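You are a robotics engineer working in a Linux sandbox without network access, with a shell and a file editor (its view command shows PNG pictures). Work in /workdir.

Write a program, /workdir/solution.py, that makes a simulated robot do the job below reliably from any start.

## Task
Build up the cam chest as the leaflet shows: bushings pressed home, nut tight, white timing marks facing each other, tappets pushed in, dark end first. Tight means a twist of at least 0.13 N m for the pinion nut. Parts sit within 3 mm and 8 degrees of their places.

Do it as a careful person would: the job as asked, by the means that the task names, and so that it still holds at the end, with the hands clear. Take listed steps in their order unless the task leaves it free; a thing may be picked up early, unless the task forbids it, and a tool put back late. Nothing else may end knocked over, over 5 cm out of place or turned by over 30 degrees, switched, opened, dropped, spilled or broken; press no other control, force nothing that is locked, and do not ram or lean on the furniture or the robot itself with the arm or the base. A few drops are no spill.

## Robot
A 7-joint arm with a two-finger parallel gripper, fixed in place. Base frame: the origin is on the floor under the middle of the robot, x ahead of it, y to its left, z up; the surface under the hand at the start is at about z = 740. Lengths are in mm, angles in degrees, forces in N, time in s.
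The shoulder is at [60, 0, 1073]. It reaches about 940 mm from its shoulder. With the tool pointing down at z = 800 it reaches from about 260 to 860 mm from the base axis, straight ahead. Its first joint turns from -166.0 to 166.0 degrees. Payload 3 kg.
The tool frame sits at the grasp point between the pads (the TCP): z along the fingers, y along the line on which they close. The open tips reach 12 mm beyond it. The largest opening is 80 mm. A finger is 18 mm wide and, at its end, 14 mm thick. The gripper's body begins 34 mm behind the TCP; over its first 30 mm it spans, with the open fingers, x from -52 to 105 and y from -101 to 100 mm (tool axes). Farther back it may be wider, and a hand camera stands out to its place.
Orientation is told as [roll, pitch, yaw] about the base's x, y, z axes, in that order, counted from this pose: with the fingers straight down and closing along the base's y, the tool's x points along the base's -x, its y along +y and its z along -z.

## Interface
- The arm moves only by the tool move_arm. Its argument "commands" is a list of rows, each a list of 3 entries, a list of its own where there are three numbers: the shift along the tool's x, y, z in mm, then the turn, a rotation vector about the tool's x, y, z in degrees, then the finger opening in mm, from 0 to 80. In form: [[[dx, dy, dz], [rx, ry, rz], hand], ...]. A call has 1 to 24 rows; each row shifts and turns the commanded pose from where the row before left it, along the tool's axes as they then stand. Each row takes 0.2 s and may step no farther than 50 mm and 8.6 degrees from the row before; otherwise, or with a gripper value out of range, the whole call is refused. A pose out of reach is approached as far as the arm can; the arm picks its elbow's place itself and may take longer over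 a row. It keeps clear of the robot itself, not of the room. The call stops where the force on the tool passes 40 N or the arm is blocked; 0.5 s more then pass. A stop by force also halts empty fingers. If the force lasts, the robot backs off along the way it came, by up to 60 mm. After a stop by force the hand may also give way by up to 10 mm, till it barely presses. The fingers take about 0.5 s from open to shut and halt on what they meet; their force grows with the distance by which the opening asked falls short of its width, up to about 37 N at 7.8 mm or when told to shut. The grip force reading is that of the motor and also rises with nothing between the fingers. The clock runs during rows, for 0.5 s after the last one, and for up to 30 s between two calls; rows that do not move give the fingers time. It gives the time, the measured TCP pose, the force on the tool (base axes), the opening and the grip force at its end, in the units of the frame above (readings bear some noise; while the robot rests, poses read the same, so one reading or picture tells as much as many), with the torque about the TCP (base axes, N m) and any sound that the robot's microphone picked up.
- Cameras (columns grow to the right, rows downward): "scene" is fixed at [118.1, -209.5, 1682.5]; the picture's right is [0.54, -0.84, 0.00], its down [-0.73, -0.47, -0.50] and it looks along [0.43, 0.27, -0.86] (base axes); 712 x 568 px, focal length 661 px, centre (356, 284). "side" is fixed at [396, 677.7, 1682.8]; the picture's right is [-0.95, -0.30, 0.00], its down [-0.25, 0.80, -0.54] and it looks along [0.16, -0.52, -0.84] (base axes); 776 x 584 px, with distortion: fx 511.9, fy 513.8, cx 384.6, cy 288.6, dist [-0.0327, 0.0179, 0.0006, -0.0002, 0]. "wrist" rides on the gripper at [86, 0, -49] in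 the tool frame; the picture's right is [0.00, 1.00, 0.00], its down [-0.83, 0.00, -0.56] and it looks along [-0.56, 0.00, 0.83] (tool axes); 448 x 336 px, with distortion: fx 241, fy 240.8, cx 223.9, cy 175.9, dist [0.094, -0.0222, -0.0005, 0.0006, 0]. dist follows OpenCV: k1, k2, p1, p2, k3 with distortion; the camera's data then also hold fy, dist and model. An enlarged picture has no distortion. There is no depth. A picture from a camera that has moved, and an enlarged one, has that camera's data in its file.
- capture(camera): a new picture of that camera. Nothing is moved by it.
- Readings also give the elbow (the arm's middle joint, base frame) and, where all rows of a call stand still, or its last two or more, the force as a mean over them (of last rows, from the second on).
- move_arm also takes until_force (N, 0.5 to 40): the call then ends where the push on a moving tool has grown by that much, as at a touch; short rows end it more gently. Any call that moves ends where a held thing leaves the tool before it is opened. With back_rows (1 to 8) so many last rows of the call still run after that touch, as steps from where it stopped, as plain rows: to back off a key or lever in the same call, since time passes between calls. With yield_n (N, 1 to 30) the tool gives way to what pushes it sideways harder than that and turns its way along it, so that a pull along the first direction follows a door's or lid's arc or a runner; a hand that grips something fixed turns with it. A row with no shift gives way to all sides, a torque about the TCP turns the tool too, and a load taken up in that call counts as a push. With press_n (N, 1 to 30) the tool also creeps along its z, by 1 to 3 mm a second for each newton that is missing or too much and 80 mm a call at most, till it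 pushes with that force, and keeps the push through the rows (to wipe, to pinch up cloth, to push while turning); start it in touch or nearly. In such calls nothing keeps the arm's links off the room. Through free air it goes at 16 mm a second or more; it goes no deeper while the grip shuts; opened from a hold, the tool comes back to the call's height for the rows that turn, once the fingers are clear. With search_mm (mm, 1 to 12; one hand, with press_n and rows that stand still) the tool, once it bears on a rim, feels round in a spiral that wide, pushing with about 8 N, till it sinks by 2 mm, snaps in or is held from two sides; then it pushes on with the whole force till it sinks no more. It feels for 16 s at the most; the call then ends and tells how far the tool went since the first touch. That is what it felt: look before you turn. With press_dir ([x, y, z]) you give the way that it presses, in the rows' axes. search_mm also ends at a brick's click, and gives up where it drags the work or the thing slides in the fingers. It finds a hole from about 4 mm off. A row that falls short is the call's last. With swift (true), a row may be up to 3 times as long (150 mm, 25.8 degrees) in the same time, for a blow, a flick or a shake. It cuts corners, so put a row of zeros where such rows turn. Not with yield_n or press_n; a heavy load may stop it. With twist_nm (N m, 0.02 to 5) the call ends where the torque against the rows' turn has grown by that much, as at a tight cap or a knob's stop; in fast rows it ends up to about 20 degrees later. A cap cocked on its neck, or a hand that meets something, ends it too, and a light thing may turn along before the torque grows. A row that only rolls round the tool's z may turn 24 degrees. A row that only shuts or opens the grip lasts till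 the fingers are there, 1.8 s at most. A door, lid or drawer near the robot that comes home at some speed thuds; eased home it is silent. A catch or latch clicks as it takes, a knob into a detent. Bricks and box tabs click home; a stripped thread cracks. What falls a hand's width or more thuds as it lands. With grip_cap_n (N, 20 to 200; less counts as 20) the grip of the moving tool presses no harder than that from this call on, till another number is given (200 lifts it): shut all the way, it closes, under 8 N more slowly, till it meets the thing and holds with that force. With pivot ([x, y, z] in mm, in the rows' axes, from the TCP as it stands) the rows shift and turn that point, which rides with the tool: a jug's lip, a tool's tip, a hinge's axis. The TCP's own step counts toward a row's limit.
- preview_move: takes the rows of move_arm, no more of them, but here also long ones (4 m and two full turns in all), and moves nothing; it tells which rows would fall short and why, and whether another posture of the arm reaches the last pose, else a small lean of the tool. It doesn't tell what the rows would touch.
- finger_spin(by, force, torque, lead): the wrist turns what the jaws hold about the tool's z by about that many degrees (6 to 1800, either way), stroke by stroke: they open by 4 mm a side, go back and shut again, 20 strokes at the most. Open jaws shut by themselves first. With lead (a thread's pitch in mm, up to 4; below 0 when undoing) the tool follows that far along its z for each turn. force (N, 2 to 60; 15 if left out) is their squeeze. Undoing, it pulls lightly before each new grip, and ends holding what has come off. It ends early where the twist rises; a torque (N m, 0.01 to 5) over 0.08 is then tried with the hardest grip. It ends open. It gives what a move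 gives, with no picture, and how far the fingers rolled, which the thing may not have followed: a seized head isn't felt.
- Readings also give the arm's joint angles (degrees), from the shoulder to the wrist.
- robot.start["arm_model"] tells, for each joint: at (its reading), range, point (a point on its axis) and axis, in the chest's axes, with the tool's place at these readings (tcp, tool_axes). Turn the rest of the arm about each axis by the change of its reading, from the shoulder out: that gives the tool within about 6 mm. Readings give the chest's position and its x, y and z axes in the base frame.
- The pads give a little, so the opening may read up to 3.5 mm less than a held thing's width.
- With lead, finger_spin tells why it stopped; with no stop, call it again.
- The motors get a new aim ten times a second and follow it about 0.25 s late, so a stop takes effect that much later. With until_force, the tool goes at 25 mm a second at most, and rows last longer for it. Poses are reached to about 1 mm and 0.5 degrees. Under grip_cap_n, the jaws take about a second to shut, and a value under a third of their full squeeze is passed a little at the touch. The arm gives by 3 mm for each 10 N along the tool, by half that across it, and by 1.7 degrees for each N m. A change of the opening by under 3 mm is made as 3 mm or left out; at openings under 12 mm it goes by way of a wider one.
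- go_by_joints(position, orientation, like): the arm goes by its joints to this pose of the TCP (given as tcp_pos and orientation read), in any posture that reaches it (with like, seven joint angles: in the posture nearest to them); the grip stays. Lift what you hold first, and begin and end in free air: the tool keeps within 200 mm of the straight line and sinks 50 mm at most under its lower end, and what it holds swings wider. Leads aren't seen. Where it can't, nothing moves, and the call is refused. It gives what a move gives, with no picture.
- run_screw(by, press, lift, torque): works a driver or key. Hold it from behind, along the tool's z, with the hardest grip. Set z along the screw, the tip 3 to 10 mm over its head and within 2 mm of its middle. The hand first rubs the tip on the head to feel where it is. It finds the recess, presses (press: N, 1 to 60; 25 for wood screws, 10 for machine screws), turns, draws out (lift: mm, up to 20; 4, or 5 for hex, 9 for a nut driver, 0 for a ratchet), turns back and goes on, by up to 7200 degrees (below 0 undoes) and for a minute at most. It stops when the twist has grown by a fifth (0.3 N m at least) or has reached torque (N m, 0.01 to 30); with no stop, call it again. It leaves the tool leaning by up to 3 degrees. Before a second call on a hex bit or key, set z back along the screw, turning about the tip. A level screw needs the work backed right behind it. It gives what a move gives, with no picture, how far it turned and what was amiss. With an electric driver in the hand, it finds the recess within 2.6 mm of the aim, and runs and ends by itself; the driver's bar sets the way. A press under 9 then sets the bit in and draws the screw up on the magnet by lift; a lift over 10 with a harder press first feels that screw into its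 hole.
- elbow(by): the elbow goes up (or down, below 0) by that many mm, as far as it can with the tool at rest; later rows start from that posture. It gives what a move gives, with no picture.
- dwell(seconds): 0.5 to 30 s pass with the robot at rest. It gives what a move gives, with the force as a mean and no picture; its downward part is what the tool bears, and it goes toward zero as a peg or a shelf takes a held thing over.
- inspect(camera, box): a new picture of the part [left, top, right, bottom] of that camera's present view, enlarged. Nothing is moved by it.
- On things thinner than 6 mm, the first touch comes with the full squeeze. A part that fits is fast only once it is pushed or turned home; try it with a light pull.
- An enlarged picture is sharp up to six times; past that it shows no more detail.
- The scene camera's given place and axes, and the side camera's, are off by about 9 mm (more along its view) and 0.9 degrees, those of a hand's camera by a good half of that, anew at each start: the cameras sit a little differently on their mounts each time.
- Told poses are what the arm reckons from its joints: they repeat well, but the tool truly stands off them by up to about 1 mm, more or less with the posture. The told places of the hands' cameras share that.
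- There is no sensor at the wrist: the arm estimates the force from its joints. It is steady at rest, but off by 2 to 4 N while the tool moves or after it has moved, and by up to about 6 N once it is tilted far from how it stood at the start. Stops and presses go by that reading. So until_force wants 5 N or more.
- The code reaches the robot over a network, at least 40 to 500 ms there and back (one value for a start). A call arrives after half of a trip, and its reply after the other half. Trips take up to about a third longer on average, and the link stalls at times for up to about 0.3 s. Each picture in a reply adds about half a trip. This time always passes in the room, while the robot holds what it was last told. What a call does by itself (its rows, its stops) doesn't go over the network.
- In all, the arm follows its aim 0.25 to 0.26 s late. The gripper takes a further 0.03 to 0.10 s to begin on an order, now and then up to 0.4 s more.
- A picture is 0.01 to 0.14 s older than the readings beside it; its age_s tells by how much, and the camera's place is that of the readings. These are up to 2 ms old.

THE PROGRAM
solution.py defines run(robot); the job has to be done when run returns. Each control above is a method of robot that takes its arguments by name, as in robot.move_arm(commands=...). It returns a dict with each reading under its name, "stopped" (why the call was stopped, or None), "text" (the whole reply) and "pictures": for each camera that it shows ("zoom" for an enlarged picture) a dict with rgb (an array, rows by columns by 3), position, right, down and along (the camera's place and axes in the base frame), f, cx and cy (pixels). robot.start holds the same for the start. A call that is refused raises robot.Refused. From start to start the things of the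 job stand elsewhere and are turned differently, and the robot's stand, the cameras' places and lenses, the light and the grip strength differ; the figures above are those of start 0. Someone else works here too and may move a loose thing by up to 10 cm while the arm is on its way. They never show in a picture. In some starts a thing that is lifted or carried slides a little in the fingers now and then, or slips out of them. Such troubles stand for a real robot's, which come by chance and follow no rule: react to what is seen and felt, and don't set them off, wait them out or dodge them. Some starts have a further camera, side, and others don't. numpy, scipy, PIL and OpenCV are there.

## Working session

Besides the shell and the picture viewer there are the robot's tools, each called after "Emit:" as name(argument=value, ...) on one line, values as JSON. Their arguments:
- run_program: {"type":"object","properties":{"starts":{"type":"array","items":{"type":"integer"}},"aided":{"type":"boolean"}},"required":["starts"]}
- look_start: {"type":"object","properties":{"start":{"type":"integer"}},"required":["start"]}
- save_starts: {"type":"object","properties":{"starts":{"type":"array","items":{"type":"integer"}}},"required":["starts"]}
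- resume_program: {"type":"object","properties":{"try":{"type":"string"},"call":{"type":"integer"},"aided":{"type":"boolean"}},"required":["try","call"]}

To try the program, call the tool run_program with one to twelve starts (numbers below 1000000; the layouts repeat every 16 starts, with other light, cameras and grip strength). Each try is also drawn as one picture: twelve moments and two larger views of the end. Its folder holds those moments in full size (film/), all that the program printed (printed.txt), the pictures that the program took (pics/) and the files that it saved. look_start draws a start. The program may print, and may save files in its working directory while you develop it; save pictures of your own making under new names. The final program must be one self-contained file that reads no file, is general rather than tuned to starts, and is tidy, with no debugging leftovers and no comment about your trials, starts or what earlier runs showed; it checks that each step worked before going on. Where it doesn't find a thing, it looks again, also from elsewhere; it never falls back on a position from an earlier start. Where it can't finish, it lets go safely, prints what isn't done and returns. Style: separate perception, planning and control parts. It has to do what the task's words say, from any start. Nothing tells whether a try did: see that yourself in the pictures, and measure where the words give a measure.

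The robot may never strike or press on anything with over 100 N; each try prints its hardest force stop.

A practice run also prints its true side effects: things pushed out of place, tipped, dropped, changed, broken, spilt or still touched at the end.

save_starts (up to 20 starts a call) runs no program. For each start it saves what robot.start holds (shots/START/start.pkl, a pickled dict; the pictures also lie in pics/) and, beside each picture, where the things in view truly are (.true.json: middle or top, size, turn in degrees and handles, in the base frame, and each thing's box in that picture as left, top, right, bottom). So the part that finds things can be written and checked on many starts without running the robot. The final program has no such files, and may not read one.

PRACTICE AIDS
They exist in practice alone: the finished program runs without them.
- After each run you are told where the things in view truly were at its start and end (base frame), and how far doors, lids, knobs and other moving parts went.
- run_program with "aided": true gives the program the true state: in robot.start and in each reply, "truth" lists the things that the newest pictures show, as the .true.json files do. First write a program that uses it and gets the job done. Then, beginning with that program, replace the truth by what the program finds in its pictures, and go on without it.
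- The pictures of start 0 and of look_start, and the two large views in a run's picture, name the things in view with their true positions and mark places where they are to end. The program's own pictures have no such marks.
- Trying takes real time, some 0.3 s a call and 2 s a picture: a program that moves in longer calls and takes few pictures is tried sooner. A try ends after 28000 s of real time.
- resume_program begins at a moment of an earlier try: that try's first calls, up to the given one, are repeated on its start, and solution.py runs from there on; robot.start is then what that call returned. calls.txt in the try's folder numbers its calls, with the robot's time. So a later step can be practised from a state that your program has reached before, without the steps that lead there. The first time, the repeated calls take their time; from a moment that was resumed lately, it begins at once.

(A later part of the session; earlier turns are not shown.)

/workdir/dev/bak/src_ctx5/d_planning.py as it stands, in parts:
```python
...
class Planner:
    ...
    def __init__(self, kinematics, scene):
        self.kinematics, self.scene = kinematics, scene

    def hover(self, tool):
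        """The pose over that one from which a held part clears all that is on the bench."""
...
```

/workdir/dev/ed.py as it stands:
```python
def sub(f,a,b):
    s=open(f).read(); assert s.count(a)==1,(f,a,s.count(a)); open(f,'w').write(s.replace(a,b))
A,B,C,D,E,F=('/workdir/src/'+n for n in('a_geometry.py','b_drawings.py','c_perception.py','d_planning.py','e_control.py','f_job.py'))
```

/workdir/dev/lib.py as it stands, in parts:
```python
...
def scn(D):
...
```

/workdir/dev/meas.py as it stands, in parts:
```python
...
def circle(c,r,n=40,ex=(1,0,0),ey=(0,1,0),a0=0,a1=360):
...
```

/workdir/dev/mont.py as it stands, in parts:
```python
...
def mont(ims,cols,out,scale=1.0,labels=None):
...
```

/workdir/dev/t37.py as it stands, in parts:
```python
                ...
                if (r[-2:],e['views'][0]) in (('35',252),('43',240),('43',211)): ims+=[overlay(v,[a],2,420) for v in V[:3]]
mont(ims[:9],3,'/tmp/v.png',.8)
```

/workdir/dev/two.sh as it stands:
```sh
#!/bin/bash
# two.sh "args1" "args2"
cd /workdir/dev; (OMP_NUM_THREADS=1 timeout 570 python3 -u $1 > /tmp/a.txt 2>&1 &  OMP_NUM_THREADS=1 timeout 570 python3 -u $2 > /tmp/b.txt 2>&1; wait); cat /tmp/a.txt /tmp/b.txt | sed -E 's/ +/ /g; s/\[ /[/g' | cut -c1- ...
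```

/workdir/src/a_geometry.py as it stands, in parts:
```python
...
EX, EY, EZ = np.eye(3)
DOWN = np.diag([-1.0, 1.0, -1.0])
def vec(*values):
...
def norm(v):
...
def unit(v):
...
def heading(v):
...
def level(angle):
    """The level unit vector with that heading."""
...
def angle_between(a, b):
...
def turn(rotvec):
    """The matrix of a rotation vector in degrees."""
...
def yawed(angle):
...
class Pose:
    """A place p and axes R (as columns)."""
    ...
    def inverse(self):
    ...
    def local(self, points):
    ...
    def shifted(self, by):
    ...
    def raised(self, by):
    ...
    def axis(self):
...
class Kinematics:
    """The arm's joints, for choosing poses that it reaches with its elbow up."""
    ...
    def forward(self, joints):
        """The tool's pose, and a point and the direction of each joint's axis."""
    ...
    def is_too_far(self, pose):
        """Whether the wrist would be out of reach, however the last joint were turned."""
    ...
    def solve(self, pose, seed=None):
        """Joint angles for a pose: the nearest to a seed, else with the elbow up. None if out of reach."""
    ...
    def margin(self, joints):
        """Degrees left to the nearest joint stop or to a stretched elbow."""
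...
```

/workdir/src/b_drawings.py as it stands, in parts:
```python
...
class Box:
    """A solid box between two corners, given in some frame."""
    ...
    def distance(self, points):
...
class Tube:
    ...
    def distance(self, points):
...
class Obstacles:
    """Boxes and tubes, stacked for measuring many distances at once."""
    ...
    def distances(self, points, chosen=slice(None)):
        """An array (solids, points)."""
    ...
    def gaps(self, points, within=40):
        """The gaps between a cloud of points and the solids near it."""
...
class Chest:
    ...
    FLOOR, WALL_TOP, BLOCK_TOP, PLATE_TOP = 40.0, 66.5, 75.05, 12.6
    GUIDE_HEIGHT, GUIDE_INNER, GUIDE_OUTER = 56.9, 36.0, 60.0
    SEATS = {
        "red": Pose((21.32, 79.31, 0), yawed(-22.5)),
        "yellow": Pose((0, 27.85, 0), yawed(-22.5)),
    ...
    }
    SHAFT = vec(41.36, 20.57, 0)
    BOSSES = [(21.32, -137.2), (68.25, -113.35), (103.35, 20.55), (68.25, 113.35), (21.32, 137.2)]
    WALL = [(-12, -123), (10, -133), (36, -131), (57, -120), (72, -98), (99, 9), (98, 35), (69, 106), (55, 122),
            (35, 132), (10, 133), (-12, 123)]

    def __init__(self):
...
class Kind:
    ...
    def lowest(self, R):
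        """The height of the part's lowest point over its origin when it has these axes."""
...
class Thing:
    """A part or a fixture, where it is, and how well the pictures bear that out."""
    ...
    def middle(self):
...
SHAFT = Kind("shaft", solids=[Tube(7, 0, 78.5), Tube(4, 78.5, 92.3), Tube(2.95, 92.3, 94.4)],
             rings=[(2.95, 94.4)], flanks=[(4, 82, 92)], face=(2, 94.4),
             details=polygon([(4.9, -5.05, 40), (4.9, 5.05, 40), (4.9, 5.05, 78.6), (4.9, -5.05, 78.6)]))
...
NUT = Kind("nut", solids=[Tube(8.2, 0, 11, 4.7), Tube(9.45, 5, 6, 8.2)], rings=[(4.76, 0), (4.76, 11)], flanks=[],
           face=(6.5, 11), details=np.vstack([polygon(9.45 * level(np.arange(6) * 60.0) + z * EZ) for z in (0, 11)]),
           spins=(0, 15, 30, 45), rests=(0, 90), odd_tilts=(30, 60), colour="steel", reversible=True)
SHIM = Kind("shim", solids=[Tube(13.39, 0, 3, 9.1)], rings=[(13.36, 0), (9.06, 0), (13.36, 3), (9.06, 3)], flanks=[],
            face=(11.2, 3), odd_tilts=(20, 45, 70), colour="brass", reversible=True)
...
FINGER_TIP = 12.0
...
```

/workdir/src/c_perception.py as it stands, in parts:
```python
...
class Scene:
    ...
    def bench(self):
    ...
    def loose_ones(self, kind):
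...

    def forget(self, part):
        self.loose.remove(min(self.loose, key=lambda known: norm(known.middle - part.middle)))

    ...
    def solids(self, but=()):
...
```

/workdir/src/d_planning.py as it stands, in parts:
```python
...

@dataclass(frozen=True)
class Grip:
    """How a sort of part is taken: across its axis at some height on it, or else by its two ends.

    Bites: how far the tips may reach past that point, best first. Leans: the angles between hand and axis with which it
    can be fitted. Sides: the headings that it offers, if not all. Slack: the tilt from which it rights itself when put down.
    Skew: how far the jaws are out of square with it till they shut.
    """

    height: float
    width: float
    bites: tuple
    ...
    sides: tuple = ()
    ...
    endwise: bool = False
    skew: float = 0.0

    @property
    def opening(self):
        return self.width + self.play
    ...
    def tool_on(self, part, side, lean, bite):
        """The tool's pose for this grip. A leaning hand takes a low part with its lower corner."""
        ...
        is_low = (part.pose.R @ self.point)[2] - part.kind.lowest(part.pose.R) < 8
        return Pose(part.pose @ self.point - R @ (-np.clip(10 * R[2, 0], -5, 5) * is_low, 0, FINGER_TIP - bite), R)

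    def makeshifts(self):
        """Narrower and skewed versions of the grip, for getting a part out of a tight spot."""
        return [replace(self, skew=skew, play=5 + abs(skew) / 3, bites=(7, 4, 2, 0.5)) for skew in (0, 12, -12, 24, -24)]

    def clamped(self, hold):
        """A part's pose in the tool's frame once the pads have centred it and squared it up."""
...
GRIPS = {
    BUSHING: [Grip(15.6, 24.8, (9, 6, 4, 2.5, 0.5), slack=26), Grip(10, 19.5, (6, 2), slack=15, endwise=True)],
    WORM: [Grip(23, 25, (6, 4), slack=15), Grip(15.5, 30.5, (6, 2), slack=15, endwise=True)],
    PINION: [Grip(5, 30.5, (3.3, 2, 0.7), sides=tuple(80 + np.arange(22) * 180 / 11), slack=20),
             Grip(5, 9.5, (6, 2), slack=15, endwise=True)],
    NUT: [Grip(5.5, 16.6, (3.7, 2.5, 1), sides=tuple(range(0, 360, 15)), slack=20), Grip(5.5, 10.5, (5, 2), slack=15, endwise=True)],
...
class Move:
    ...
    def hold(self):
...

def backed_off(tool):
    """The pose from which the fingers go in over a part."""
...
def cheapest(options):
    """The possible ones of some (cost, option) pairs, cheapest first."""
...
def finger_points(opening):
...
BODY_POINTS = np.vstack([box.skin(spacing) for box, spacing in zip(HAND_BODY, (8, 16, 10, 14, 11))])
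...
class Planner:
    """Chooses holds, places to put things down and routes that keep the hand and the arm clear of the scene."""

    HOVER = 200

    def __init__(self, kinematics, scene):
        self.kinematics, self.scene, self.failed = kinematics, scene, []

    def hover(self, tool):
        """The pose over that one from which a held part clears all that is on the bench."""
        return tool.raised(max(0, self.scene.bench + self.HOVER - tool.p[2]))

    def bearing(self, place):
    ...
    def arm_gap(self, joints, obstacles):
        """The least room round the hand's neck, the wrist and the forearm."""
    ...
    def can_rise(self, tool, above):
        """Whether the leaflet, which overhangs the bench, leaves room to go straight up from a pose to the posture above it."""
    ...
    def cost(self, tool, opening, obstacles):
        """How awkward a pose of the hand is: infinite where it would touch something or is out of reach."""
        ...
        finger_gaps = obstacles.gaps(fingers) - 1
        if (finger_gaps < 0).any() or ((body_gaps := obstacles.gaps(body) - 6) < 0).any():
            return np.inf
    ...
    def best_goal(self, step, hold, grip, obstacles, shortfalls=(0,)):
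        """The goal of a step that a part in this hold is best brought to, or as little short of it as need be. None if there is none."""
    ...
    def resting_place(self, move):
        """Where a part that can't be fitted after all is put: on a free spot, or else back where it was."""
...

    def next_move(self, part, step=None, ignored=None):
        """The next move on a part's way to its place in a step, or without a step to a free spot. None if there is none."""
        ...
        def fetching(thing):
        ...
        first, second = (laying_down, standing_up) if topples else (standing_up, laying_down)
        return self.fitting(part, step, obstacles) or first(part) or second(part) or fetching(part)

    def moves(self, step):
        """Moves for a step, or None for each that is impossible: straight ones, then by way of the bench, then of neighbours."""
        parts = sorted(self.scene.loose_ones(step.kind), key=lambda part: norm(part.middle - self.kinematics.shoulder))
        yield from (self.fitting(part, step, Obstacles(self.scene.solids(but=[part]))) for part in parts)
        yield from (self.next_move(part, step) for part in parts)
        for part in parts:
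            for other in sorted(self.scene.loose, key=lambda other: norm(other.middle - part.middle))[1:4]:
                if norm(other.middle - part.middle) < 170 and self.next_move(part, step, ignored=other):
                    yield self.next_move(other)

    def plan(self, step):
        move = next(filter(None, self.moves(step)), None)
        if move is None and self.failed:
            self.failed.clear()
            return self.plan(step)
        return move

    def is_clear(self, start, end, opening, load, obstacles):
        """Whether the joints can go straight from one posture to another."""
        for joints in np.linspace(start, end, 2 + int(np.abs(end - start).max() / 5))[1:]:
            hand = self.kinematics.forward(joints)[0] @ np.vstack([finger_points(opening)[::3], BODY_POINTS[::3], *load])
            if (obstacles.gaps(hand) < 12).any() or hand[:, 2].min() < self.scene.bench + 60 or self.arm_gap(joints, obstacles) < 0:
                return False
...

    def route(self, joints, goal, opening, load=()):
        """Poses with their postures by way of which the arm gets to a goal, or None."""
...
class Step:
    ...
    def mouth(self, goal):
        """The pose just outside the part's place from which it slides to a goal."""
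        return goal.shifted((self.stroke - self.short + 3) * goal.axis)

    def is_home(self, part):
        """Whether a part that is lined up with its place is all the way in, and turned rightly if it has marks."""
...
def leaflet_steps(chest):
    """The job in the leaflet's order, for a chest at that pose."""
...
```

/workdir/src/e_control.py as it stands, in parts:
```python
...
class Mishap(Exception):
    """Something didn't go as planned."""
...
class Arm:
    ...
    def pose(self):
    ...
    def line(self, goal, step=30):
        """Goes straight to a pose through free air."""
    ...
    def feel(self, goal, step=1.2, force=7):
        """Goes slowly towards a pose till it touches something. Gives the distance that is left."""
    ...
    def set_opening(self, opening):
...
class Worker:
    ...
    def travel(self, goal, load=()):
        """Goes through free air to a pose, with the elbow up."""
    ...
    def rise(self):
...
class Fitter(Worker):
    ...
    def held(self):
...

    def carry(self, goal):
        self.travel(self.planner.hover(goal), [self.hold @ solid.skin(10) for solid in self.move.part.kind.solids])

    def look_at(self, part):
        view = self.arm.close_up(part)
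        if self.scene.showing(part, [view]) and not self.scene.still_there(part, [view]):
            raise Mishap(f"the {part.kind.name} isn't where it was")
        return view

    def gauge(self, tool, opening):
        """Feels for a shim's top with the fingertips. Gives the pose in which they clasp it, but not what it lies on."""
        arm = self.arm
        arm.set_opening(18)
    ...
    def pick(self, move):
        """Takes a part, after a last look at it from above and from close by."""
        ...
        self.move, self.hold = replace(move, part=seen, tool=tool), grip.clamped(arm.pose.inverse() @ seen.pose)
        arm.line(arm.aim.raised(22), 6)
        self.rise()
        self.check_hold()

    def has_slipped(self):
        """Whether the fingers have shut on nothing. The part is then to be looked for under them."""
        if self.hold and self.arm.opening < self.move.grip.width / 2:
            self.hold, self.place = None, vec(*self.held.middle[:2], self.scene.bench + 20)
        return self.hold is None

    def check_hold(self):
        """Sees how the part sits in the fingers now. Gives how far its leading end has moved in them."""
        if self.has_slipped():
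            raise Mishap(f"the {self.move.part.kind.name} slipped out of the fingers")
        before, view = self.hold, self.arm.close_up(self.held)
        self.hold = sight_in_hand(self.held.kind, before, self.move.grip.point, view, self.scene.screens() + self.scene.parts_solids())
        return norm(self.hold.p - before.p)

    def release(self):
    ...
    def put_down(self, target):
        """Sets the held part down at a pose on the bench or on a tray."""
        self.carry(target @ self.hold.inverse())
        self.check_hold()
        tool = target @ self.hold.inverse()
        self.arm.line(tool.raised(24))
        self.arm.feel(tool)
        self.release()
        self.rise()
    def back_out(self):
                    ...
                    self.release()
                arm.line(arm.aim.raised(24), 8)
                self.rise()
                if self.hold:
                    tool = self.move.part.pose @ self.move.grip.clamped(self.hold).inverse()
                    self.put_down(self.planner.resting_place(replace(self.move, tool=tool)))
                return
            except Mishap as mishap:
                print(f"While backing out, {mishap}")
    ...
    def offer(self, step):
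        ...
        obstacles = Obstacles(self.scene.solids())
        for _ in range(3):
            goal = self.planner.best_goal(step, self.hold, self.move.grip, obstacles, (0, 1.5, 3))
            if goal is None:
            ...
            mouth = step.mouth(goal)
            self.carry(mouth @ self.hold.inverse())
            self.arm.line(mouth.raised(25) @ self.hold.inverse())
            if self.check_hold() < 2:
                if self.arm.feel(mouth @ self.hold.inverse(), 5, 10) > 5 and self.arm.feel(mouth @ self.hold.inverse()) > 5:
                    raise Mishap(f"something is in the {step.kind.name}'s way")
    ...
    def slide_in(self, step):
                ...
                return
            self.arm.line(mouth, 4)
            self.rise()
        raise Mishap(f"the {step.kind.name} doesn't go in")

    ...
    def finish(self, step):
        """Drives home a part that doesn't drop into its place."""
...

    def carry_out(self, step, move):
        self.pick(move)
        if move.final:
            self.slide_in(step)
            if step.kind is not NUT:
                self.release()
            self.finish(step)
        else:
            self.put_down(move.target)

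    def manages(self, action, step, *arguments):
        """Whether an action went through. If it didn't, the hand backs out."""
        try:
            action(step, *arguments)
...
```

```bash
cd /workdir/dev; cat > /tmp/e1.py <<'EOF'
from ed import *
# ---- planning
sub(D,'''    Skew: how far the jaws are out of square with it till they shut.
''','''    Skew: how far the jaws are out of square with it till they shut. Aside: how far it is off the middle of the pads.
''')
sub(D,'''    skew: float = 0.0

''','''    skew: float = 0.0
    aside: float = 0.0

''')
sub(D,'''        return Pose(part.pose @ self.point - R @ (-np.clip(10 * R[2, 0], -5, 5) * is_low, 0, FINGER_TIP - bite), R)
''','''        aside = self.aside or -np.clip(10 * R[2, 0], -5, 5) * is_low
        return Pose(part.pose @ self.point - R @ (aside, 0, FINGER_TIP - bite), R)
''')
sub(D,'''        """Narrower and skewed versions of the grip, for getting a part out of a tight spot."""
        return [replace(self, skew=skew, play=5 + abs(skew) / 3, bites=(7, 4, 2, 0.5)) for skew in (0, 12, -12, 24, -24)]
''','''        """Narrower, off-centre and skewed versions of the grip, for getting a part out of a tight spot."""
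        return [replace(self, skew=skew, aside=aside, play=5 + abs(skew) / 3, bites=(7, 4, 2, 0.5))
                for skew, aside in ((0, 0), (0, 6), (0, -6), (12, 0), (-12, 0), (24, 0), (-24, 0))]
''')
sub(D,'''def backed_off(tool):''','''@dataclass
class Drag:
    """Press on a part with the shut fingertips, with the tool at some pose, and slide it to the target."""

    part: Thing
    tool: Pose
    target: Pose
    final = False


def backed_off(tool):''')
sub(D,'''    def hover(self, tool):
        """The pose over that one from which a held part clears all that is on the bench."""
        return tool.raised(max(0, self.scene.bench + self.HOVER - tool.p[2]))
''','''    def hover(self, tool, height=HOVER):
        """That pose lifted to a height over the bench; by default to where a held part clears all that is on it."""
        return tool.raised(max(0, self.scene.bench + height - tool.p[2]))
''')
sub(D,'''    def next_move(self, part, step=None, ignored=None):''','''    def touches(self, part, obstacles):
        """The costs and poses with which the shut fingertips bear on a part's top, best first."""
        top = vec(*part.middle[:2], part.pose.p[2] - part.kind.lowest(-part.pose.R))
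        tilts = [np.eye(3)] + [turn(tilt * level(way)) for tilt in (15, 30, 45, 60) for way in range(0, 360, 45)]
        found = []
        for tilt, yaw in itertools.product(tilts, range(0, 360, 20)):
            R = yawed(yaw) @ tilt @ DOWN
            points = finger_points(0) @ R.T
            tip = points[points[:, 2] < points[:, 2].min() + 0.3].mean(0)
            for aside in (0 * EX, *(part.kind.face[0] * level(np.arange(0, 360, 60)))):
                tool = Pose(top + aside - tip, R)
                found.append((self.cost(tool, 0, obstacles) + norm(aside) / 3, tool))
                if found[-1][0] < np.inf:
                    break
        return cheapest(found)

    def dragging(self, part, obstacles):
        """A move that slides a part to where it can be gripped, or None."""
        skin = np.vstack([solid.skin(4) for solid in part.solids])
        core, ends = skin + 0.12 * (part.middle - skin) + 1.5 * EZ, []
        for way in level(np.arange(0, 360, 15)):
            free = itertools.takewhile(lambda shift: obstacles.gaps(core + shift).all(), np.outer(range(4, 124, 4), way))
            for shift in list(free)[2::4]:
                picks = self.picks(replace(part, pose=part.pose.shifted(shift)), GRIPS[part.kind][0],
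                                   [-angle_between(part.pose.axis, EZ)], obstacles)
                ends += [(cost + norm(shift) / 40, shift) for cost, _ in picks[:1]]
        touches = self.touches(part, obstacles)[:40] if ends else []
        drags = cheapest((pick + touch + max(self.cost(tool.shifted(share * shift), 0, obstacles) for share in (0.35, 0.7, 1)),
                          Drag(part, tool, part.pose.shifted(shift))) for pick, shift in cheapest(ends)[:12] for touch, tool in touches)
        return drags[0][1] if drags else None

    def next_move(self, part, step=None, ignored=None):''')
sub(D,'''or second(part) or fetching(part)
''','''or second(part) or fetching(part) or self.dragging(part, obstacles)
''')
sub(D,'''        """Moves for a step, or None for each that is impossible: straight ones, then by way of the bench, then of neighbours."""
        parts = sorted(self.scene.loose_ones(step.kind), key=lambda part: norm(part.middle - self.kinematics.shoulder))
''','''        """Moves for a step, or None for each that is impossible: straight ones, then by way of the bench, then of neighbours.

        What has fallen into the chest comes first.
        """
        fallen = list(filter(self.scene.is_in_chest, self.scene.loose))
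        yield from (self.next_move(part) for part in fallen if part.kind is not step.kind)
        parts = [part for part in fallen if part.kind is step.kind] or self.scene.loose_ones(step.kind)
        parts.sort(key=lambda part: norm(part.middle - self.kinematics.shoulder))
''')
sub(D,'''        for joints in np.linspace(start, end, 2 + int(np.abs(end - start).max() / 5))[1:]:
            hand = self.kinematics.forward(joints)[0] @ np.vstack([finger_points(opening)[::3], BODY_POINTS[::3], *load])
''','''        points = np.vstack([finger_points(opening)[::3], BODY_POINTS[::3], *load])
        way = norm(self.kinematics.forward(end)[0].p - self.kinematics.forward(start)[0].p)
        for joints in np.linspace(end, start, 2 + int(np.abs(end - start).max() / 8 + way / 20))[:-1]:
            hand = self.kinematics.forward(joints)[0] @ points
''')
sub(D,'''    def route(self, joints, goal, opening, load=()):''','''    def low_way(self, joints, start, goal, opening, load):
        """The lowest poses over a start and a goal between which a load can be carried, so that it has not far to fall."""
        obstacles, kinematics = Obstacles(self.scene.solids()), self.kinematics

        def will_do(first, last):
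            postures = kinematics.solve(self.hover(start, first), joints), kinematics.solve(self.hover(goal, last))
            return min(map(kinematics.margin, postures)) > 1 and self.is_clear(*postures, opening, load, obstacles, 15)

        heights = range(80, self.HOVER, 15)
        last = next((height for height in heights if will_do(height, height)), self.HOVER)
        first = next((height for height in heights if height == last or will_do(height, last)), last)
        return self.hover(start, first), self.hover(goal, last)

    def route(self, joints, goal, opening, load=()):''')
sub(D,'''    def is_clear(self, start, end, opening, load, obstacles):
        """Whether the joints can go straight from one posture to another."""''','''    def is_clear(self, start, end, opening, load, obstacles, room=12):
        """Whether the joints can go straight from one posture to another, with that much room round the hand."""''')
sub(D,'''(obstacles.gaps(hand) < 12).any() or hand[:, 2].min() < self.scene.bench + 60 or''','''(obstacles.gaps(hand) < room).any() or hand[:, 2].min() < self.scene.bench + 45 + room or''')
# ---- perception
sub(C,'''    def forget(self, part):''','''    def is_in_chest(self, part):
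        return self.chest.kind.SPACE.distance(self.chest.pose.local(part.middle)) < 0

    def forget(self, part):''')
sub(B,'''    SHAFT = vec(41.36, 20.57, 0)
''','''    SHAFT = vec(41.36, 20.57, 0)
    SPACE = Box((-70, -140, FLOOR - 3), (110, 140, 150))
''')
# ---- control
sub(E,'''    def carry(self, goal):
        self.travel(self.planner.hover(goal), [self.hold @ solid.skin(10) for solid in self.move.part.kind.solids])
''','''    def carry(self, goal):
        """Carries the held part to 25 mm over a pose. Gives how far its leading end has moved in the fingers meanwhile."""
        arm, before, tool = self.arm, self.hold, goal.raised(25) @ self.hold.inverse()
        load = [self.hold @ solid.skin(10) for solid in self.move.part.kind.solids]
        first, last = self.planner.low_way(arm.joints, arm.aim, tool, round(arm.opening), load)
        arm.line(first)
        if self.check_hold() < 2:
            self.travel(last, load)
            arm.line(tool)
            self.check_hold()
        return norm(self.hold.p - before.p)
''')
sub(E,'''        arm.line(arm.aim.raised(22), 6)
        self.rise()
        self.check_hold()
''','''        arm.line(arm.aim.raised(22), 6)

    def drag(self, move):
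        """Slides a part along with the shut fingertips, which bear on it by the give of the arm."""
        arm, part = self.arm, move.part
        self.move, self.place = move, part.middle
        self.travel(self.planner.hover(move.tool))
        self.look_at(part)
        arm.set_opening(0)
        arm.line(move.tool.raised(60))
        if arm.feel(move.tool.raised(6), 4) > 2 or arm.feel(move.tool.raised(-16)) > 19:
            raise Mishap(f"the fingers met something on the way to the {part.kind.name}")
        arm.line(arm.aim.raised(-2))
        self.place = move.target @ part.kind.middle
        arm.feel(arm.aim.shifted(move.target.p - part.pose.p), 3, 20)
        arm.line(arm.aim.raised(22), 6)
        self.rise()
''')
sub(E,'''        self.carry(target @ self.hold.inverse())
        self.check_hold()
        tool = target @ self.hold.inverse()
        self.arm.line(tool.raised(24))
        self.arm.feel(tool)
''','''        if not any(self.carry(target) < 2 for _ in range(3)):
            raise Mishap(f"the {self.held.kind.name} sits badly in the fingers")
        self.arm.feel(target @ self.hold.inverse())
''')
sub(E,'''                arm.line(arm.aim.raised(24), 8)
                self.rise()
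                if self.hold:
                    tool = self.move.part.pose @ self.move.grip.clamped(self.hold).inverse()
                    self.put_down(self.planner.resting_place(replace(self.move, tool=tool)))
                return
''','''                arm.line(arm.aim.raised(24), 8)
                if self.hold:
                    tool = self.move.part.pose @ self.move.grip.clamped(self.hold).inverse()
                    self.put_down(self.planner.resting_place(replace(self.move, tool=tool)))
                self.rise()
                return
''')
sub(E,'''        for _ in range(3):
            goal = self.planner.best_goal(step, self.hold, self.move.grip, obstacles, (0, 1.5, 3))''','''        for _ in range(4):
            goal = self.planner.best_goal(step, self.hold, self.move.grip, obstacles, (0, 1.5, 3))''')
sub(E,'''            self.carry(mouth @ self.hold.inverse())
            self.arm.line(mouth.raised(25) @ self.hold.inverse())
            if self.check_hold() < 2:
''','''            if self.carry(mouth) < 2:
''')
sub(E,'''                return goal
            self.rise()
''','''                return goal
''')
sub(E,'''            self.arm.line(mouth, 4)
            self.rise()
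''','''            self.arm.line(mouth, 4)
''')
sub(E,'''    def carry_out(self, step, move):
        self.pick(move)
        if move.final:
            self.slide_in(step)
            if step.kind is not NUT:
                self.release()
            self.finish(step)
        else:
            self.put_down(move.target)
''','''    def carry_out(self, step, move):
        if isinstance(move, Drag):
            self.drag(move)
        elif move.final:
            self.pick(move)
            self.slide_in(step)
            if step.kind is not NUT:
                self.release()
            self.finish(step)
        else:
            self.pick(move)
            self.put_down(move.target)
''')
EOF
python3 /tmp/e1.py 2>&1 || PYTHONPATH=. python3 /tmp/e1.py
cat > t39.py <<'E'
# replay plans that gave None: t39.py RUN..
from lib import *
K=Kinematics(pickle.load(open('/workdir/shots/1/start.pkl','rb')))
def show(mv,cp):
    if not mv: return 'NONE'
    T=mv.tool; s='%s%s tilt%d'%(mv.part.kind.name[:4],cp.local(mv.part.middle).round(),angle_between(T.axis,-EZ))
    if isinstance(mv,Drag): return 'DRAG '+s+' zloc%s by %s'%(T.R[2].round(2),((mv.target.p-mv.part.pose.p)@cp.R).round())
    return ('fit ' if mv.final else 'stage ')+s+' sk%d as%d bite%.1f'%(mv.grip.skew,mv.grip.aside,mv.bite)
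if __name__=='__main__':
  for run in sys.argv[1:]:
    D=pickle.load(open(f'/workdir/runs/{run}/log.pkl','rb')); E=[e for e in D['ev'] if e['ev']=='plan']; name=None; L=[]
    for l in open(f'/workdir/runs/{run}/out.txt'):
        if l.startswith('STEP'): name=l[5:].split(' cpu')[0]
        if l.startswith('  plan'): L.append([name,'None' in l])
        if l.startswith('GAVE') and 'too often' in l: L[-1][1]=True
    for e,(name,bad) in zip(E,L):
        sc=scn(e['scene']); cp=sc.chest.pose; st=[s for s in leaflet_steps(cp) if s.name==name][0]; P=Planner(K,sc)
        if bad and sc.loose_ones(st.kind):
            print(run,name,[(cp.local(p.middle).round().tolist(),int(angle_between(p.pose.axis,EZ))) for p in sc.loose_ones(st.kind)])
            for i in range(3):
                t=time.time(); mv=P.plan(st); print('    ',show(mv,cp),'%.0fs'%(time.time()-t),flush=True)
                if not isinstance(mv,Drag): break
                sc.forget(mv.part); sc.loose.append(Thing(mv.part.kind,mv.target))
E
./two.sh "t39.py 015_start32 015_start33 015_start35 015_start38" "t39.py 015_start44 015_start45 015_start46"
```

```text
Traceback (most recent call last):
  File "/tmp/e1.py", line 1, in <module>
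    from ed import *
ModuleNotFoundError: No module named 'ed'
015_start32 blue shim [([30.0, -114.0, 41.0], 0)]
 NONE 159s
015_start32 blue shim [([30.0, -114.0, 41.0], 0)]
 NONE 160s
015_start33 blue shim [([2.0, -183.0, 2.0], 0)]
 stage tapp[-116. -200. 27.] tilt0 sk0 as0 bite8.0 34s
015_start33 blue shim [([2.0, -183.0, 2.0], 0)]
 stage tapp[-116. -200. 27.] tilt0 sk0 as0 bite8.0 35s
015_start35 red bushing [([46.0, 459.0, 10.0], 0), ([71.0, 359.0, 18.0], 0), ([42.0, 105.0, 51.0], 75), ([-170.0, 350.0, 10.0], 0)]
 DRAG bush[42. 105. 51.] tilt14 zloc[0.18 0.18 -0.97] by [-30. -52. -0.] 25s
 stage bush[12. 53. 51.] tilt5 sk0 as0 bite9.0 4s
015_start38 worm [([244.0, -474.0, 13.0], 89)]
 NONE 5s
015_start38 worm [([244.0, -474.0, 13.0], 89)]
 NONE 5s
015_start38 blue shim [([63.0, -274.0, 8.0], 26)]
 stage shim[63. -274. 8.] tilt6 sk0 as6 bite0.5 5s
015_start38 blue shim [([63.0, -274.0, 8.0], 26)]
 stage shim[63. -274. 8.] tilt6 sk0 as6 bite0.5 6s
015_start44 pinion [([36.0, -105.0, 45.0], 0)]
 NONE 48s
015_start44 pinion [([36.0, -105.0, 45.0], 0)]
 NONE 49s
015_start44 blue shim [([25.0, -164.0, 5.0], 15)]
 NONE 49s
015_start44 blue shim [([25.0, -164.0, 5.0], 15)]
 NONE 50s
015_start45 blue shim [([38.0, -41.0, 41.0], 0)]
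 NONE 90s
015_start45 blue shim [([38.0, -41.0, 41.0], 0)]
 NONE 92s
```

```bash
cd /workdir/dev; uptime; cat > t40.py <<'E'
# collect failed plans into cases.pkl and draw height maps
from lib import *
def cases():
    out=[]
    for run in sorted(glob.glob('/workdir/runs/01[5-9]*')+glob.glob('/workdir/runs/0[2-9]*')):
        if not os.path.exists(run+'/log.pkl'): continue
        D=pickle.load(open(f'{run}/log.pkl','rb')); E=[e for e in D['ev'] if e['ev']=='plan']; name=None; L=[]; seen=set()
        for l in open(f'{run}/out.txt'):
            if l.startswith('STEP'): name=l[5:].split(' cpu')[0]
            if l.startswith('  plan'): L.append([name,'None' in l])
            if l.startswith('GAVE') and 'too often' in l: L[-1][1]=True
        for e,(name,bad) in zip(E,L):
            sc=scn(e['scene']); st=[s for s in leaflet_steps(sc.chest.pose) if s.name==name][0]
            if bad and sc.loose_ones(st.kind) and name not in seen: seen.add(name); out.append((os.path.basename(run),name,e['scene']))
    return out
C=cases(); pickle.dump(C,open('cases.pkl','wb')); ims=[]
for i,(run,name,s) in enumerate(C):
    sc=scn(s); cp=sc.chest.pose; st=[s for s in leaflet_steps(cp) if s.name==name][0]; p=min(sc.loose_ones(st.kind),key=lambda p:norm(p.middle-cp.p)); c=cp.local(p.middle)
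    ob=Obstacles(sc.solids(but=[p])); g=np.arange(110,-110,-2.); P=np.stack(np.meshgrid(c[0]+g,c[1]+g,0,indexing='ij'),-1).reshape(-1,3); H=np.zeros(len(P)); near=ob.distances(p.middle[None])[:,0]<170
    for z in (4,10,14,20,30,39,45,60,70,78,90,100): H[(ob.distances(cp@(P+z*EZ),near)==0).any(0)]=z+15
    im=cv2.resize(cv2.applyColorMap((H.reshape(len(g),-1)*2.2).astype(np.uint8),cv2.COLORMAP_TURBO)[...,::-1].copy(),None,fx=3,fy=3,interpolation=0); cv2.circle(im,(166,166),int(p.kind.radius*1.5),(255,255,255),2); cv2.putText(im,'%d %s %s'%(i,run[-2:],name),(3,16),0,.55,(255,255,255),2); ims.append(im)
mont(ims,3,'/tmp/v.png',1)
E
OMP_NUM_THREADS=1 timeout 500 python3 t40.py
```

```text
 02:36:54 up 13:54,  0 users,  load average: 0.98, 1.29, 0.85
```

View /tmp/v.png

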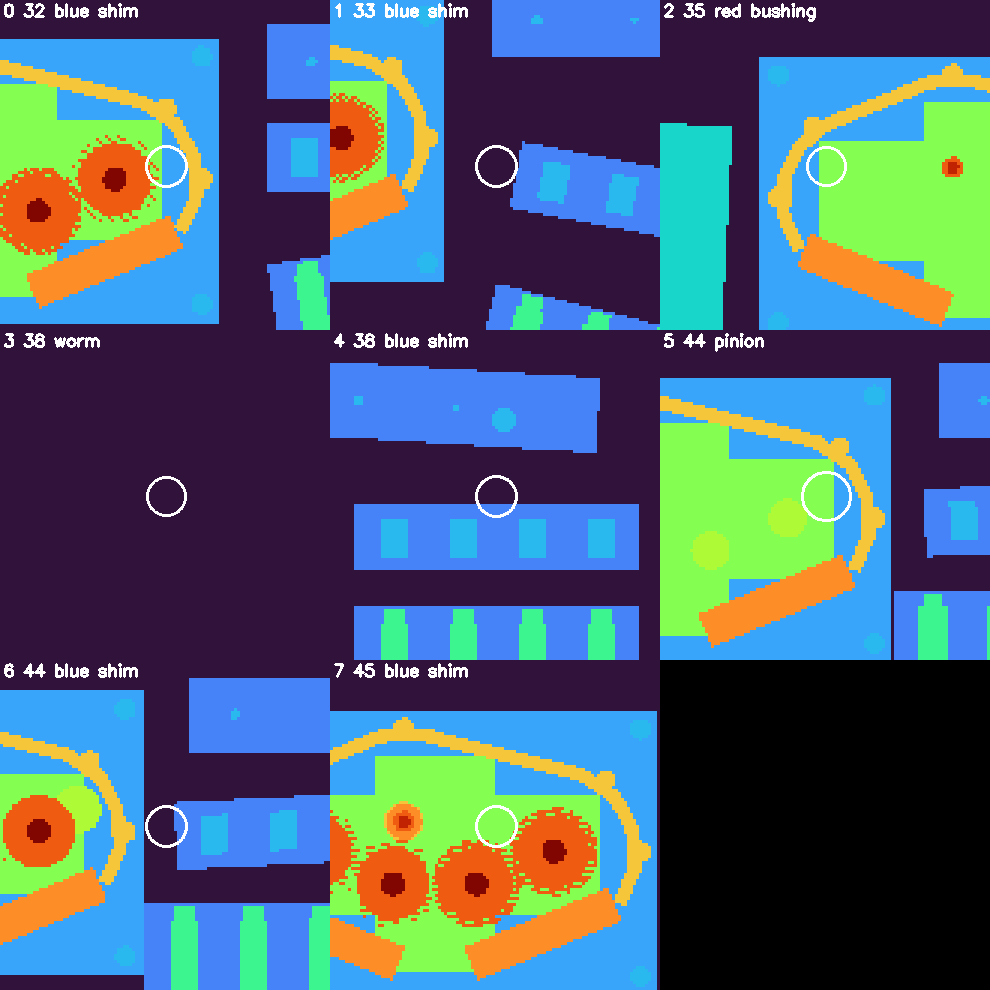

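```bash
cd /workdir/dev; cat > why.py <<'E'
from lib import *
from collections import Counter
K=Kinematics(pickle.load(open('/workdir/shots/1/start.pkl','rb')))
def case(i):
    run,name,s=pickle.load(open('cases.pkl','rb'))[i]; sc=scn(s); cp=sc.chest.pose; st=[s for s in leaflet_steps(cp) if s.name==name][0]
    p=min(sc.loose_ones(st.kind),key=lambda p:norm(p.middle-cp.p)); return sc,st,p,Planner(K,sc),Obstacles(sc.solids(but=[p]))
def why(P,tool,opening,ob):
    if tool.axis[2]>-.4 or K.is_too_far(tool): return 'far'
    f,b=tool@finger_points(opening),tool@BODY_POINTS
    if f[:,2].min()<P.scene.bench+.7 or b[:,2].min()<P.scene.bench+6: return 'bench'
    if (ob.gaps(f)<1).any(): return 'fing'
    if (ob.gaps(b)<6).any(): return 'body%d'%ob.gaps(b).min()
    a=K.solve(P.hover(tool)); j=K.solve(tool,a)
    if min(K.margin(a),K.margin(j))<3: return 'ik'
    if P.arm_gap(j,ob)<0: return 'arm'
    if not P.can_rise(tool,a): return 'rise'
    return 'ok'
if __name__=='__main__':
  for i in map(int,sys.argv[1:]):
    sc,st,p,P,ob=case(i); g=GRIPS[p.kind][0]; cp=sc.chest.pose
    print(i,p.kind.name,'z %.1f'%(p.pose.p[2]-sc.bench),'leaflet',cp.local(sc.fixtures[0].pose.p).round(),Counter(why(P,g.tool_on(p,s,-angle_between(p.pose.axis,EZ),g.bites[1]),g.opening,ob) for s in range(0,360,10)))
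    t=time.time(); T=P.touches(p,ob); print('   touches',len(T),[round(c,1) for c,_ in T[:3]],'%.0fs'%(time.time()-t))
E
OMP_NUM_THREADS=1 timeout 500 python3 why.py 0 1 5 6 7
```

```text
0 shim z 39.6 leaflet [205.  49.   0.] Counter({'fing': 36})
   touches 0 [] 5s
1 shim z 0.1 leaflet [194. -27.   0.] Counter({'fing': 32, 'body0': 4})
   touches 34 [np.float64(2.5), np.float64(3.1), np.float64(3.2)] 4s
5 pinion z 39.5 leaflet [196. -50.  -0.] Counter({'fing': 36})
   touches 162 [np.float64(1.9), np.float64(1.9), np.float64(2.1)] 5s
6 shim z 3.5 leaflet [196. -50.  -0.] Counter({'bench': 31, 'fing': 5})
   touches 24 [np.float64(4.9), np.float64(5.6), np.float64(6.5)] 5s
7 shim z 39.9 leaflet [ 183. -108.   -0.] Counter({'fing': 36})
   touches 0 [] 7s
```

```bash
cd /workdir/dev; cat > t41.py <<'E'
from why import *
sc,st,p,P,ob=case(7); cp=sc.chest.pose; g=GRIPS[SHIM][0]
xs=range(80,35,-6) ; ys=range(int(sys.argv[1]),int(sys.argv[2]),-10)
for x in xs:
    row=''
    for y in ys:
        q=Thing(SHIM,cp@Pose((x,y,40)))
        if not ob.gaps(q.solids[0].skin(4)+EZ).all(): row+='  . '; continue
        n=sum(why(P,gg.tool_on(q,s,l,b),gg.opening,ob)=='ok' for gg,l,b in [(g,0,.5),(replace(g,aside=6),0,.5),(replace(g,aside=-6),0,.5)]+[(replace(g,aside=a),l,-.3) for a in (6,-6) for l in (10,-10,18,-18)] for s in range(0,360,5))
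        row+='%3d '%n
    print(x,row,flush=True)
E
./two.sh "t41.py 0 -110" "t41.py 100 0"
```

```text
80 . . . . . . . . . . . 
74 4 2 . . . . . . . . . 
68 4 4 6 0 0 . . . . . . 
62 0 2 0 0 0 0 0 . . . . 
56 0 0 0 0 0 0 0 0 0 0 . 
50 . 0 0 0 0 0 0 0 0 0 . 
44 . 0 0 0 0 0 0 . . . 0 
38 . 0 0 0 0 0 . . . . 0 
80 . . . . . . . 0 0 0 
74 . . . . . . 0 0 0 2 
68 . . . . 0 0 0 2 8 4 
62 . . . 0 0 0 0 . . . 
56 . 0 0 0 0 0 . . . . 
50 0 0 0 0 0 0 . . . . 
44 0 . . . 0 0 . . . . 
38 0 . . . . 0 . . . . 
```

```bash
cd /workdir/dev; cat > /tmp/e2.py <<'EOF'
from ed import *
s=open(D).read(); a=s.index('    def dragging(self'); b=s.index('    def next_move(')
s=s[:a]+'''    def way_out(self, part, obstacles):
        """The shortest way on which a part can slide to where it is easily gripped, as shifts from its place. Empty if there is none."""
        skin = np.vstack([solid.skin(4) for solid in part.solids])
        core, grip = skin + 0.08 * (part.middle - skin) + 1.5 * EZ, GRIPS[part.kind][0]
        ways, seen = [[(0, 0, 0)]], {(0, 0, 0)}
        for way in ways:
            x, y, _ = way[-1]
            if len(way) > 2 and x % 8 == y % 8 == 0:
                if self.picks(replace(part, pose=part.pose.shifted(way[-1])), grip, [-angle_between(part.pose.axis, EZ)], obstacles):
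                    return np.array(way[:0:-2][::-1], float)
            for shift in itertools.product((x, x - 4, x + 4), (y, y - 4, y + 4), [0]):
                if shift not in seen and len(way) < 40 and obstacles.gaps(core + shift, 1).all():
                    ways.append([*way, shift])
                seen.add(shift)
        return []

    def dragging(self, part, obstacles):
        """A move that slides a part as far along its way out as the hand can follow, or None."""
        way, options = self.way_out(part, obstacles), []
        for cost, tool in self.touches(part, obstacles)[:50] if len(way) else []:
            costs = list(itertools.takewhile(np.isfinite, (self.cost(tool.shifted(shift), 0, obstacles) for shift in way)))
            if costs:
                options.append((cost + max(costs) - 8 * len(costs) / len(way), Drag(part, tool, way[:len(costs)])))
        return cheapest(options)[0][1] if options else None

'''+s[b:]; open(D,'w').write(s)
sub(D,'''with the tool at some pose, and slide it to the target."""

    part: Thing
    tool: Pose
    target: Pose
''','''with the tool at some pose, and slide it along a way, given as shifts from its place."""

    part: Thing
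    tool: Pose
    way: np.ndarray
''')
sub(D,'for tilt in (15, 30, 45, 60) for way','for tilt in (4, 15, 30, 45, 60) for way')
sub(D,'bites=(7, 4, 2, 0.5))','bites=(7, 4, 2, 0.5, -0.4))')
sub(D,'''        self.kinematics, self.scene, self.failed = kinematics, scene, []
''','''        self.kinematics, self.scene = kinematics, scene
        self.failed, self.leeway = [], self.LEEWAYS[0]
''')
sub(D,'''    HOVER = 200
''','''    HOVER, LEEWAYS = 200, (6, 3)
''')
sub(D,'obstacles.gaps(body) - 6)','obstacles.gaps(body) - self.leeway)')
sub(D,'''        move = next(filter(None, self.moves(step)), None)
        if move is None and self.failed:
            self.failed.clear()
            return self.plan(step)
        return move
''','''        """The next move for a step, or None. As a last resort the hand passes closer to things and failed picks are tried again."""
        for leeway in self.LEEWAYS:
            self.leeway = leeway
            if move := next(filter(None, self.moves(step)), None):
                return move
            self.failed.clear()
        return None
''')
sub(E,'''        self.place = move.target @ part.kind.middle
        arm.feel(arm.aim.shifted(move.target.p - part.pose.p), 3, 20)
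''','''        start = arm.aim
        for shift in move.way:
            self.place = part.middle + shift
            if arm.feel(start.shifted(shift), 3, 20) > 4:
                break
''')
sub('t39.py','((mv.target.p-mv.part.pose.p)@cp.R)','(mv.way[-1]@cp.R)')
sub('t39.py','Thing(mv.part.kind,mv.target)','Thing(mv.part.kind,mv.part.pose.shifted(mv.way[-1]))')
sub('t30.py','else mv.target)','else mv.part.pose.shifted(mv.way[-1]))')
sub('t30.py',"else 'other',mv.tilt))","else 'other',getattr(mv,'tilt','')))")
EOF
PYTHONPATH=. python3 /tmp/e2.py; cat > t42.py <<'E'
# plan the cases of cases.pkl
from why import *
from t39 import show
for i in map(int,sys.argv[1:]):
    sc,st,p,P,ob=case(i); cp=sc.chest.pose
    for _ in range(4):
        t=time.time(); mv=P.plan(st); print(i,show(mv,cp),'lee',P.leeway,'%.0fs'%(time.time()-t),flush=True)
        if not isinstance(mv,Drag): break
        sc.forget(mv.part); sc.loose.append(Thing(mv.part.kind,mv.part.pose.shifted(mv.way[-1])))
E
./two.sh "t42.py 1 2 5 6" "t42.py 3 7"
```

```text
1 stage shim[2. -183. 2.] tilt20 sk0 as6 bite-0.4 lee 6 6s
2 DRAG bush[42. 105. 51.] tilt3 zloc[0.05 0.05 -1. ] by [0. -24. -0.] lee 6 21s
2 stage bush[42. 81. 51.] tilt13 sk0 as0 bite4.0 lee 6 4s
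5 DRAG pini[36. -105. 45.] tilt3 zloc[0. 0.07 -1. ] by [16. 32. -0.] lee 6 22s
5 fit pini[52. -73. 45.] tilt0 sk0 as0 bite2.0 lee 6 0s
6 stage shim[25. -164. 5.] tilt20 sk0 as6 bite-0.4 lee 6 36s
3 NONE lee 3 26s
7 NONE lee 3 207s
```

```bash
cd /workdir/dev; cat > /tmp/a.py <<'E'
from why import *
for i in (7,0,1,6):
    sc,st,p,P,ob=case(i); cp=sc.chest.pose; P.leeway=3 if i in(7,0) else 6
    t=time.time(); w=P.way_out(p,ob); print(i,len(w) and (w@cp.R)[:,:2].round().tolist(),time.time()-t); T=P.touches(p,ob); print(len(T),[(round(c,1),int(angle_between(t.axis,-EZ)),int(heading(t.R[:,1]@cp.R))) for c,t in T[:8]])
    for c,t in T[:5]: print([why(P,t.shifted(s),0,ob) for s in w])
E
PYTHONPATH=. OMP_NUM_THREADS=1 timeout 500 python3 /tmp/a.py
```

```text
Traceback (most recent call last):
  File "/tmp/a.py", line 1, in <module>
    from why import *
  File "/workdir/dev/why.py", line 1, in <module>
    from lib import *
  File "/workdir/dev/lib.py", line 2, in <module>
    for f in sorted(glob.glob('/workdir/src/[a-z]*.py')): exec(compile(open(f).read(),f,'exec'))
                                                          ~~~~^^^^^^^^^^^^^^^^^^^^^^^^^^^^^^^^^^
  File "/workdir/src/a_geometry.py", line 10, in <module>
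    import cv2
ModuleNotFoundError: No module named 'cv2'
```

```bash
cd /workdir/dev; cp /tmp/a.py a.py; OMP_NUM_THREADS=1 timeout 500 python3 a.py
```

```text
7 [[8.0, 8.0], [16.0, 16.0], [24.0, 24.0]] 6.709993600845337
2 [(np.float64(10.5), 29, 170), (np.float64(10.6), 29, -9)]
['fing', 'fing', 'fing']
['fing', 'fing', 'fing']
0 [[4.0, 8.0], [12.0, 16.0], [16.0, 24.0], [20.0, 32.0], [20.0, 40.0], [20.0, 48.0], [20.0, 56.0], [24.0, 64.0], [32.0, 72.0], [40.0, 80.0]] 6.8771653175354
0 []
1 [[4.0, 0.0], [12.0, 0.0], [20.0, 0.0], [28.0, -8.0], [32.0, -16.0], [40.0, -24.0]] 3.51597261428833
34 [(np.float64(2.5), 29, -29), (np.float64(3.1), 29, -45), (np.float64(3.2), 29, -49), (np.float64(3.4), 29, 30), (np.float64(3.9), 29, 10), (np.float64(4.1), 14, 150), (np.float64(4.6), 14, 170), (np.float64(5.1), 14, -169)]
['ok', 'ok', 'ok', 'ok', 'ok', 'ok']
['ok', 'ok', 'body3', 'body1', 'body1', 'body1']
['ok', 'ok', 'body1', 'body0', 'body2', 'body5']
['ok', 'ok', 'ok', 'fing', 'fing', 'ok']
['ok', 'ok', 'ok', 'ok', 'ok', 'ok']
6 0 0.0007305145263671875
24 [(np.float64(4.9), 29, 10), (np.float64(5.6), 29, -9), (np.float64(6.5), 29, -165), (np.float64(6.6), 29, -5), (np.float64(6.7), 29, 30), (np.float64(7.0), 29, 174), (np.float64(7.9), 45, 30), (np.float64(8.0), 14, -169)]
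[]
[]
[]
[]
[]
```

```bash
cd /workdir/dev; cat > a.py <<'E'
from why import *
sc,st,p0,P,ob=case(7); cp=sc.chest.pose; rng=np.random.default_rng(0)
near=Obstacles([s for s in sc.solids(but=[p0]) if s.distance(p0.middle)<220])
F=finger_points(0)
for xy in eval(sys.argv[1]):
    top=cp@vec(*xy,43); out=[]; way=cp.R@unit(vec(66,-18,0)-(*xy,0))
    for _ in range(40000):
        R=yawed(rng.uniform(0,360))@turn(rng.uniform(0,55)*level(rng.uniform(0,360)))@DOWN; pts=F@R.T; tip=pts[pts[:,2].argmin()]
        T=Pose(top+11*level(rng.uniform(-90,120))*(rng.random()>.2)-tip,R); n=0
        for d in (0,8,16,24):
            U=T.shifted(d*way)
            if near.gaps(U@F,3).min(initial=9)<1 or near.gaps(U@BODY_POINTS,3).min()<3: break
            n+=1
        if n: out.append((n,int(angle_between(T.axis,-EZ)),int(heading(-T.axis@cp.R)),int(heading(T.R[:,0]@cp.R))))
    print(xy,Counter(o[0] for o in out),sorted(out)[::-1][:6],flush=True)
E
./two.sh "a.py [(38,-41),(45,-20)]" "a.py [(53,-57),(30,-114)]"
```

```text
(38, -41) Counter({1: 29, 3: 21, 2: 16, 4: 8}) [(4, 29, -9, 0), (4, 29, -19, -16), (4, 26, -17, 4), (4, 23, -12, -12), (4, 23, -12, -169), (4, 22, -19, 0)]
(45, -20) Counter({1: 189, 2: 96, 3: 38, 4: 2}) [(4, 31, 3, 172), (4, 24, 4, -17), (3, 35, -6, -15), (3, 34, -6, -13), (3, 29, 2, -15), (3, 29, -10, -179)]
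(53, -57) Counter({4: 130, 1: 32, 3: 28, 2: 23}) [(4, 40, 4, 4), (4, 38, 0, 9), (4, 37, -10, -174), (4, 36, 3, -172), (4, 36, 1, 3), (4, 36, 0, -165)]
(30, -114) Counter() []
```

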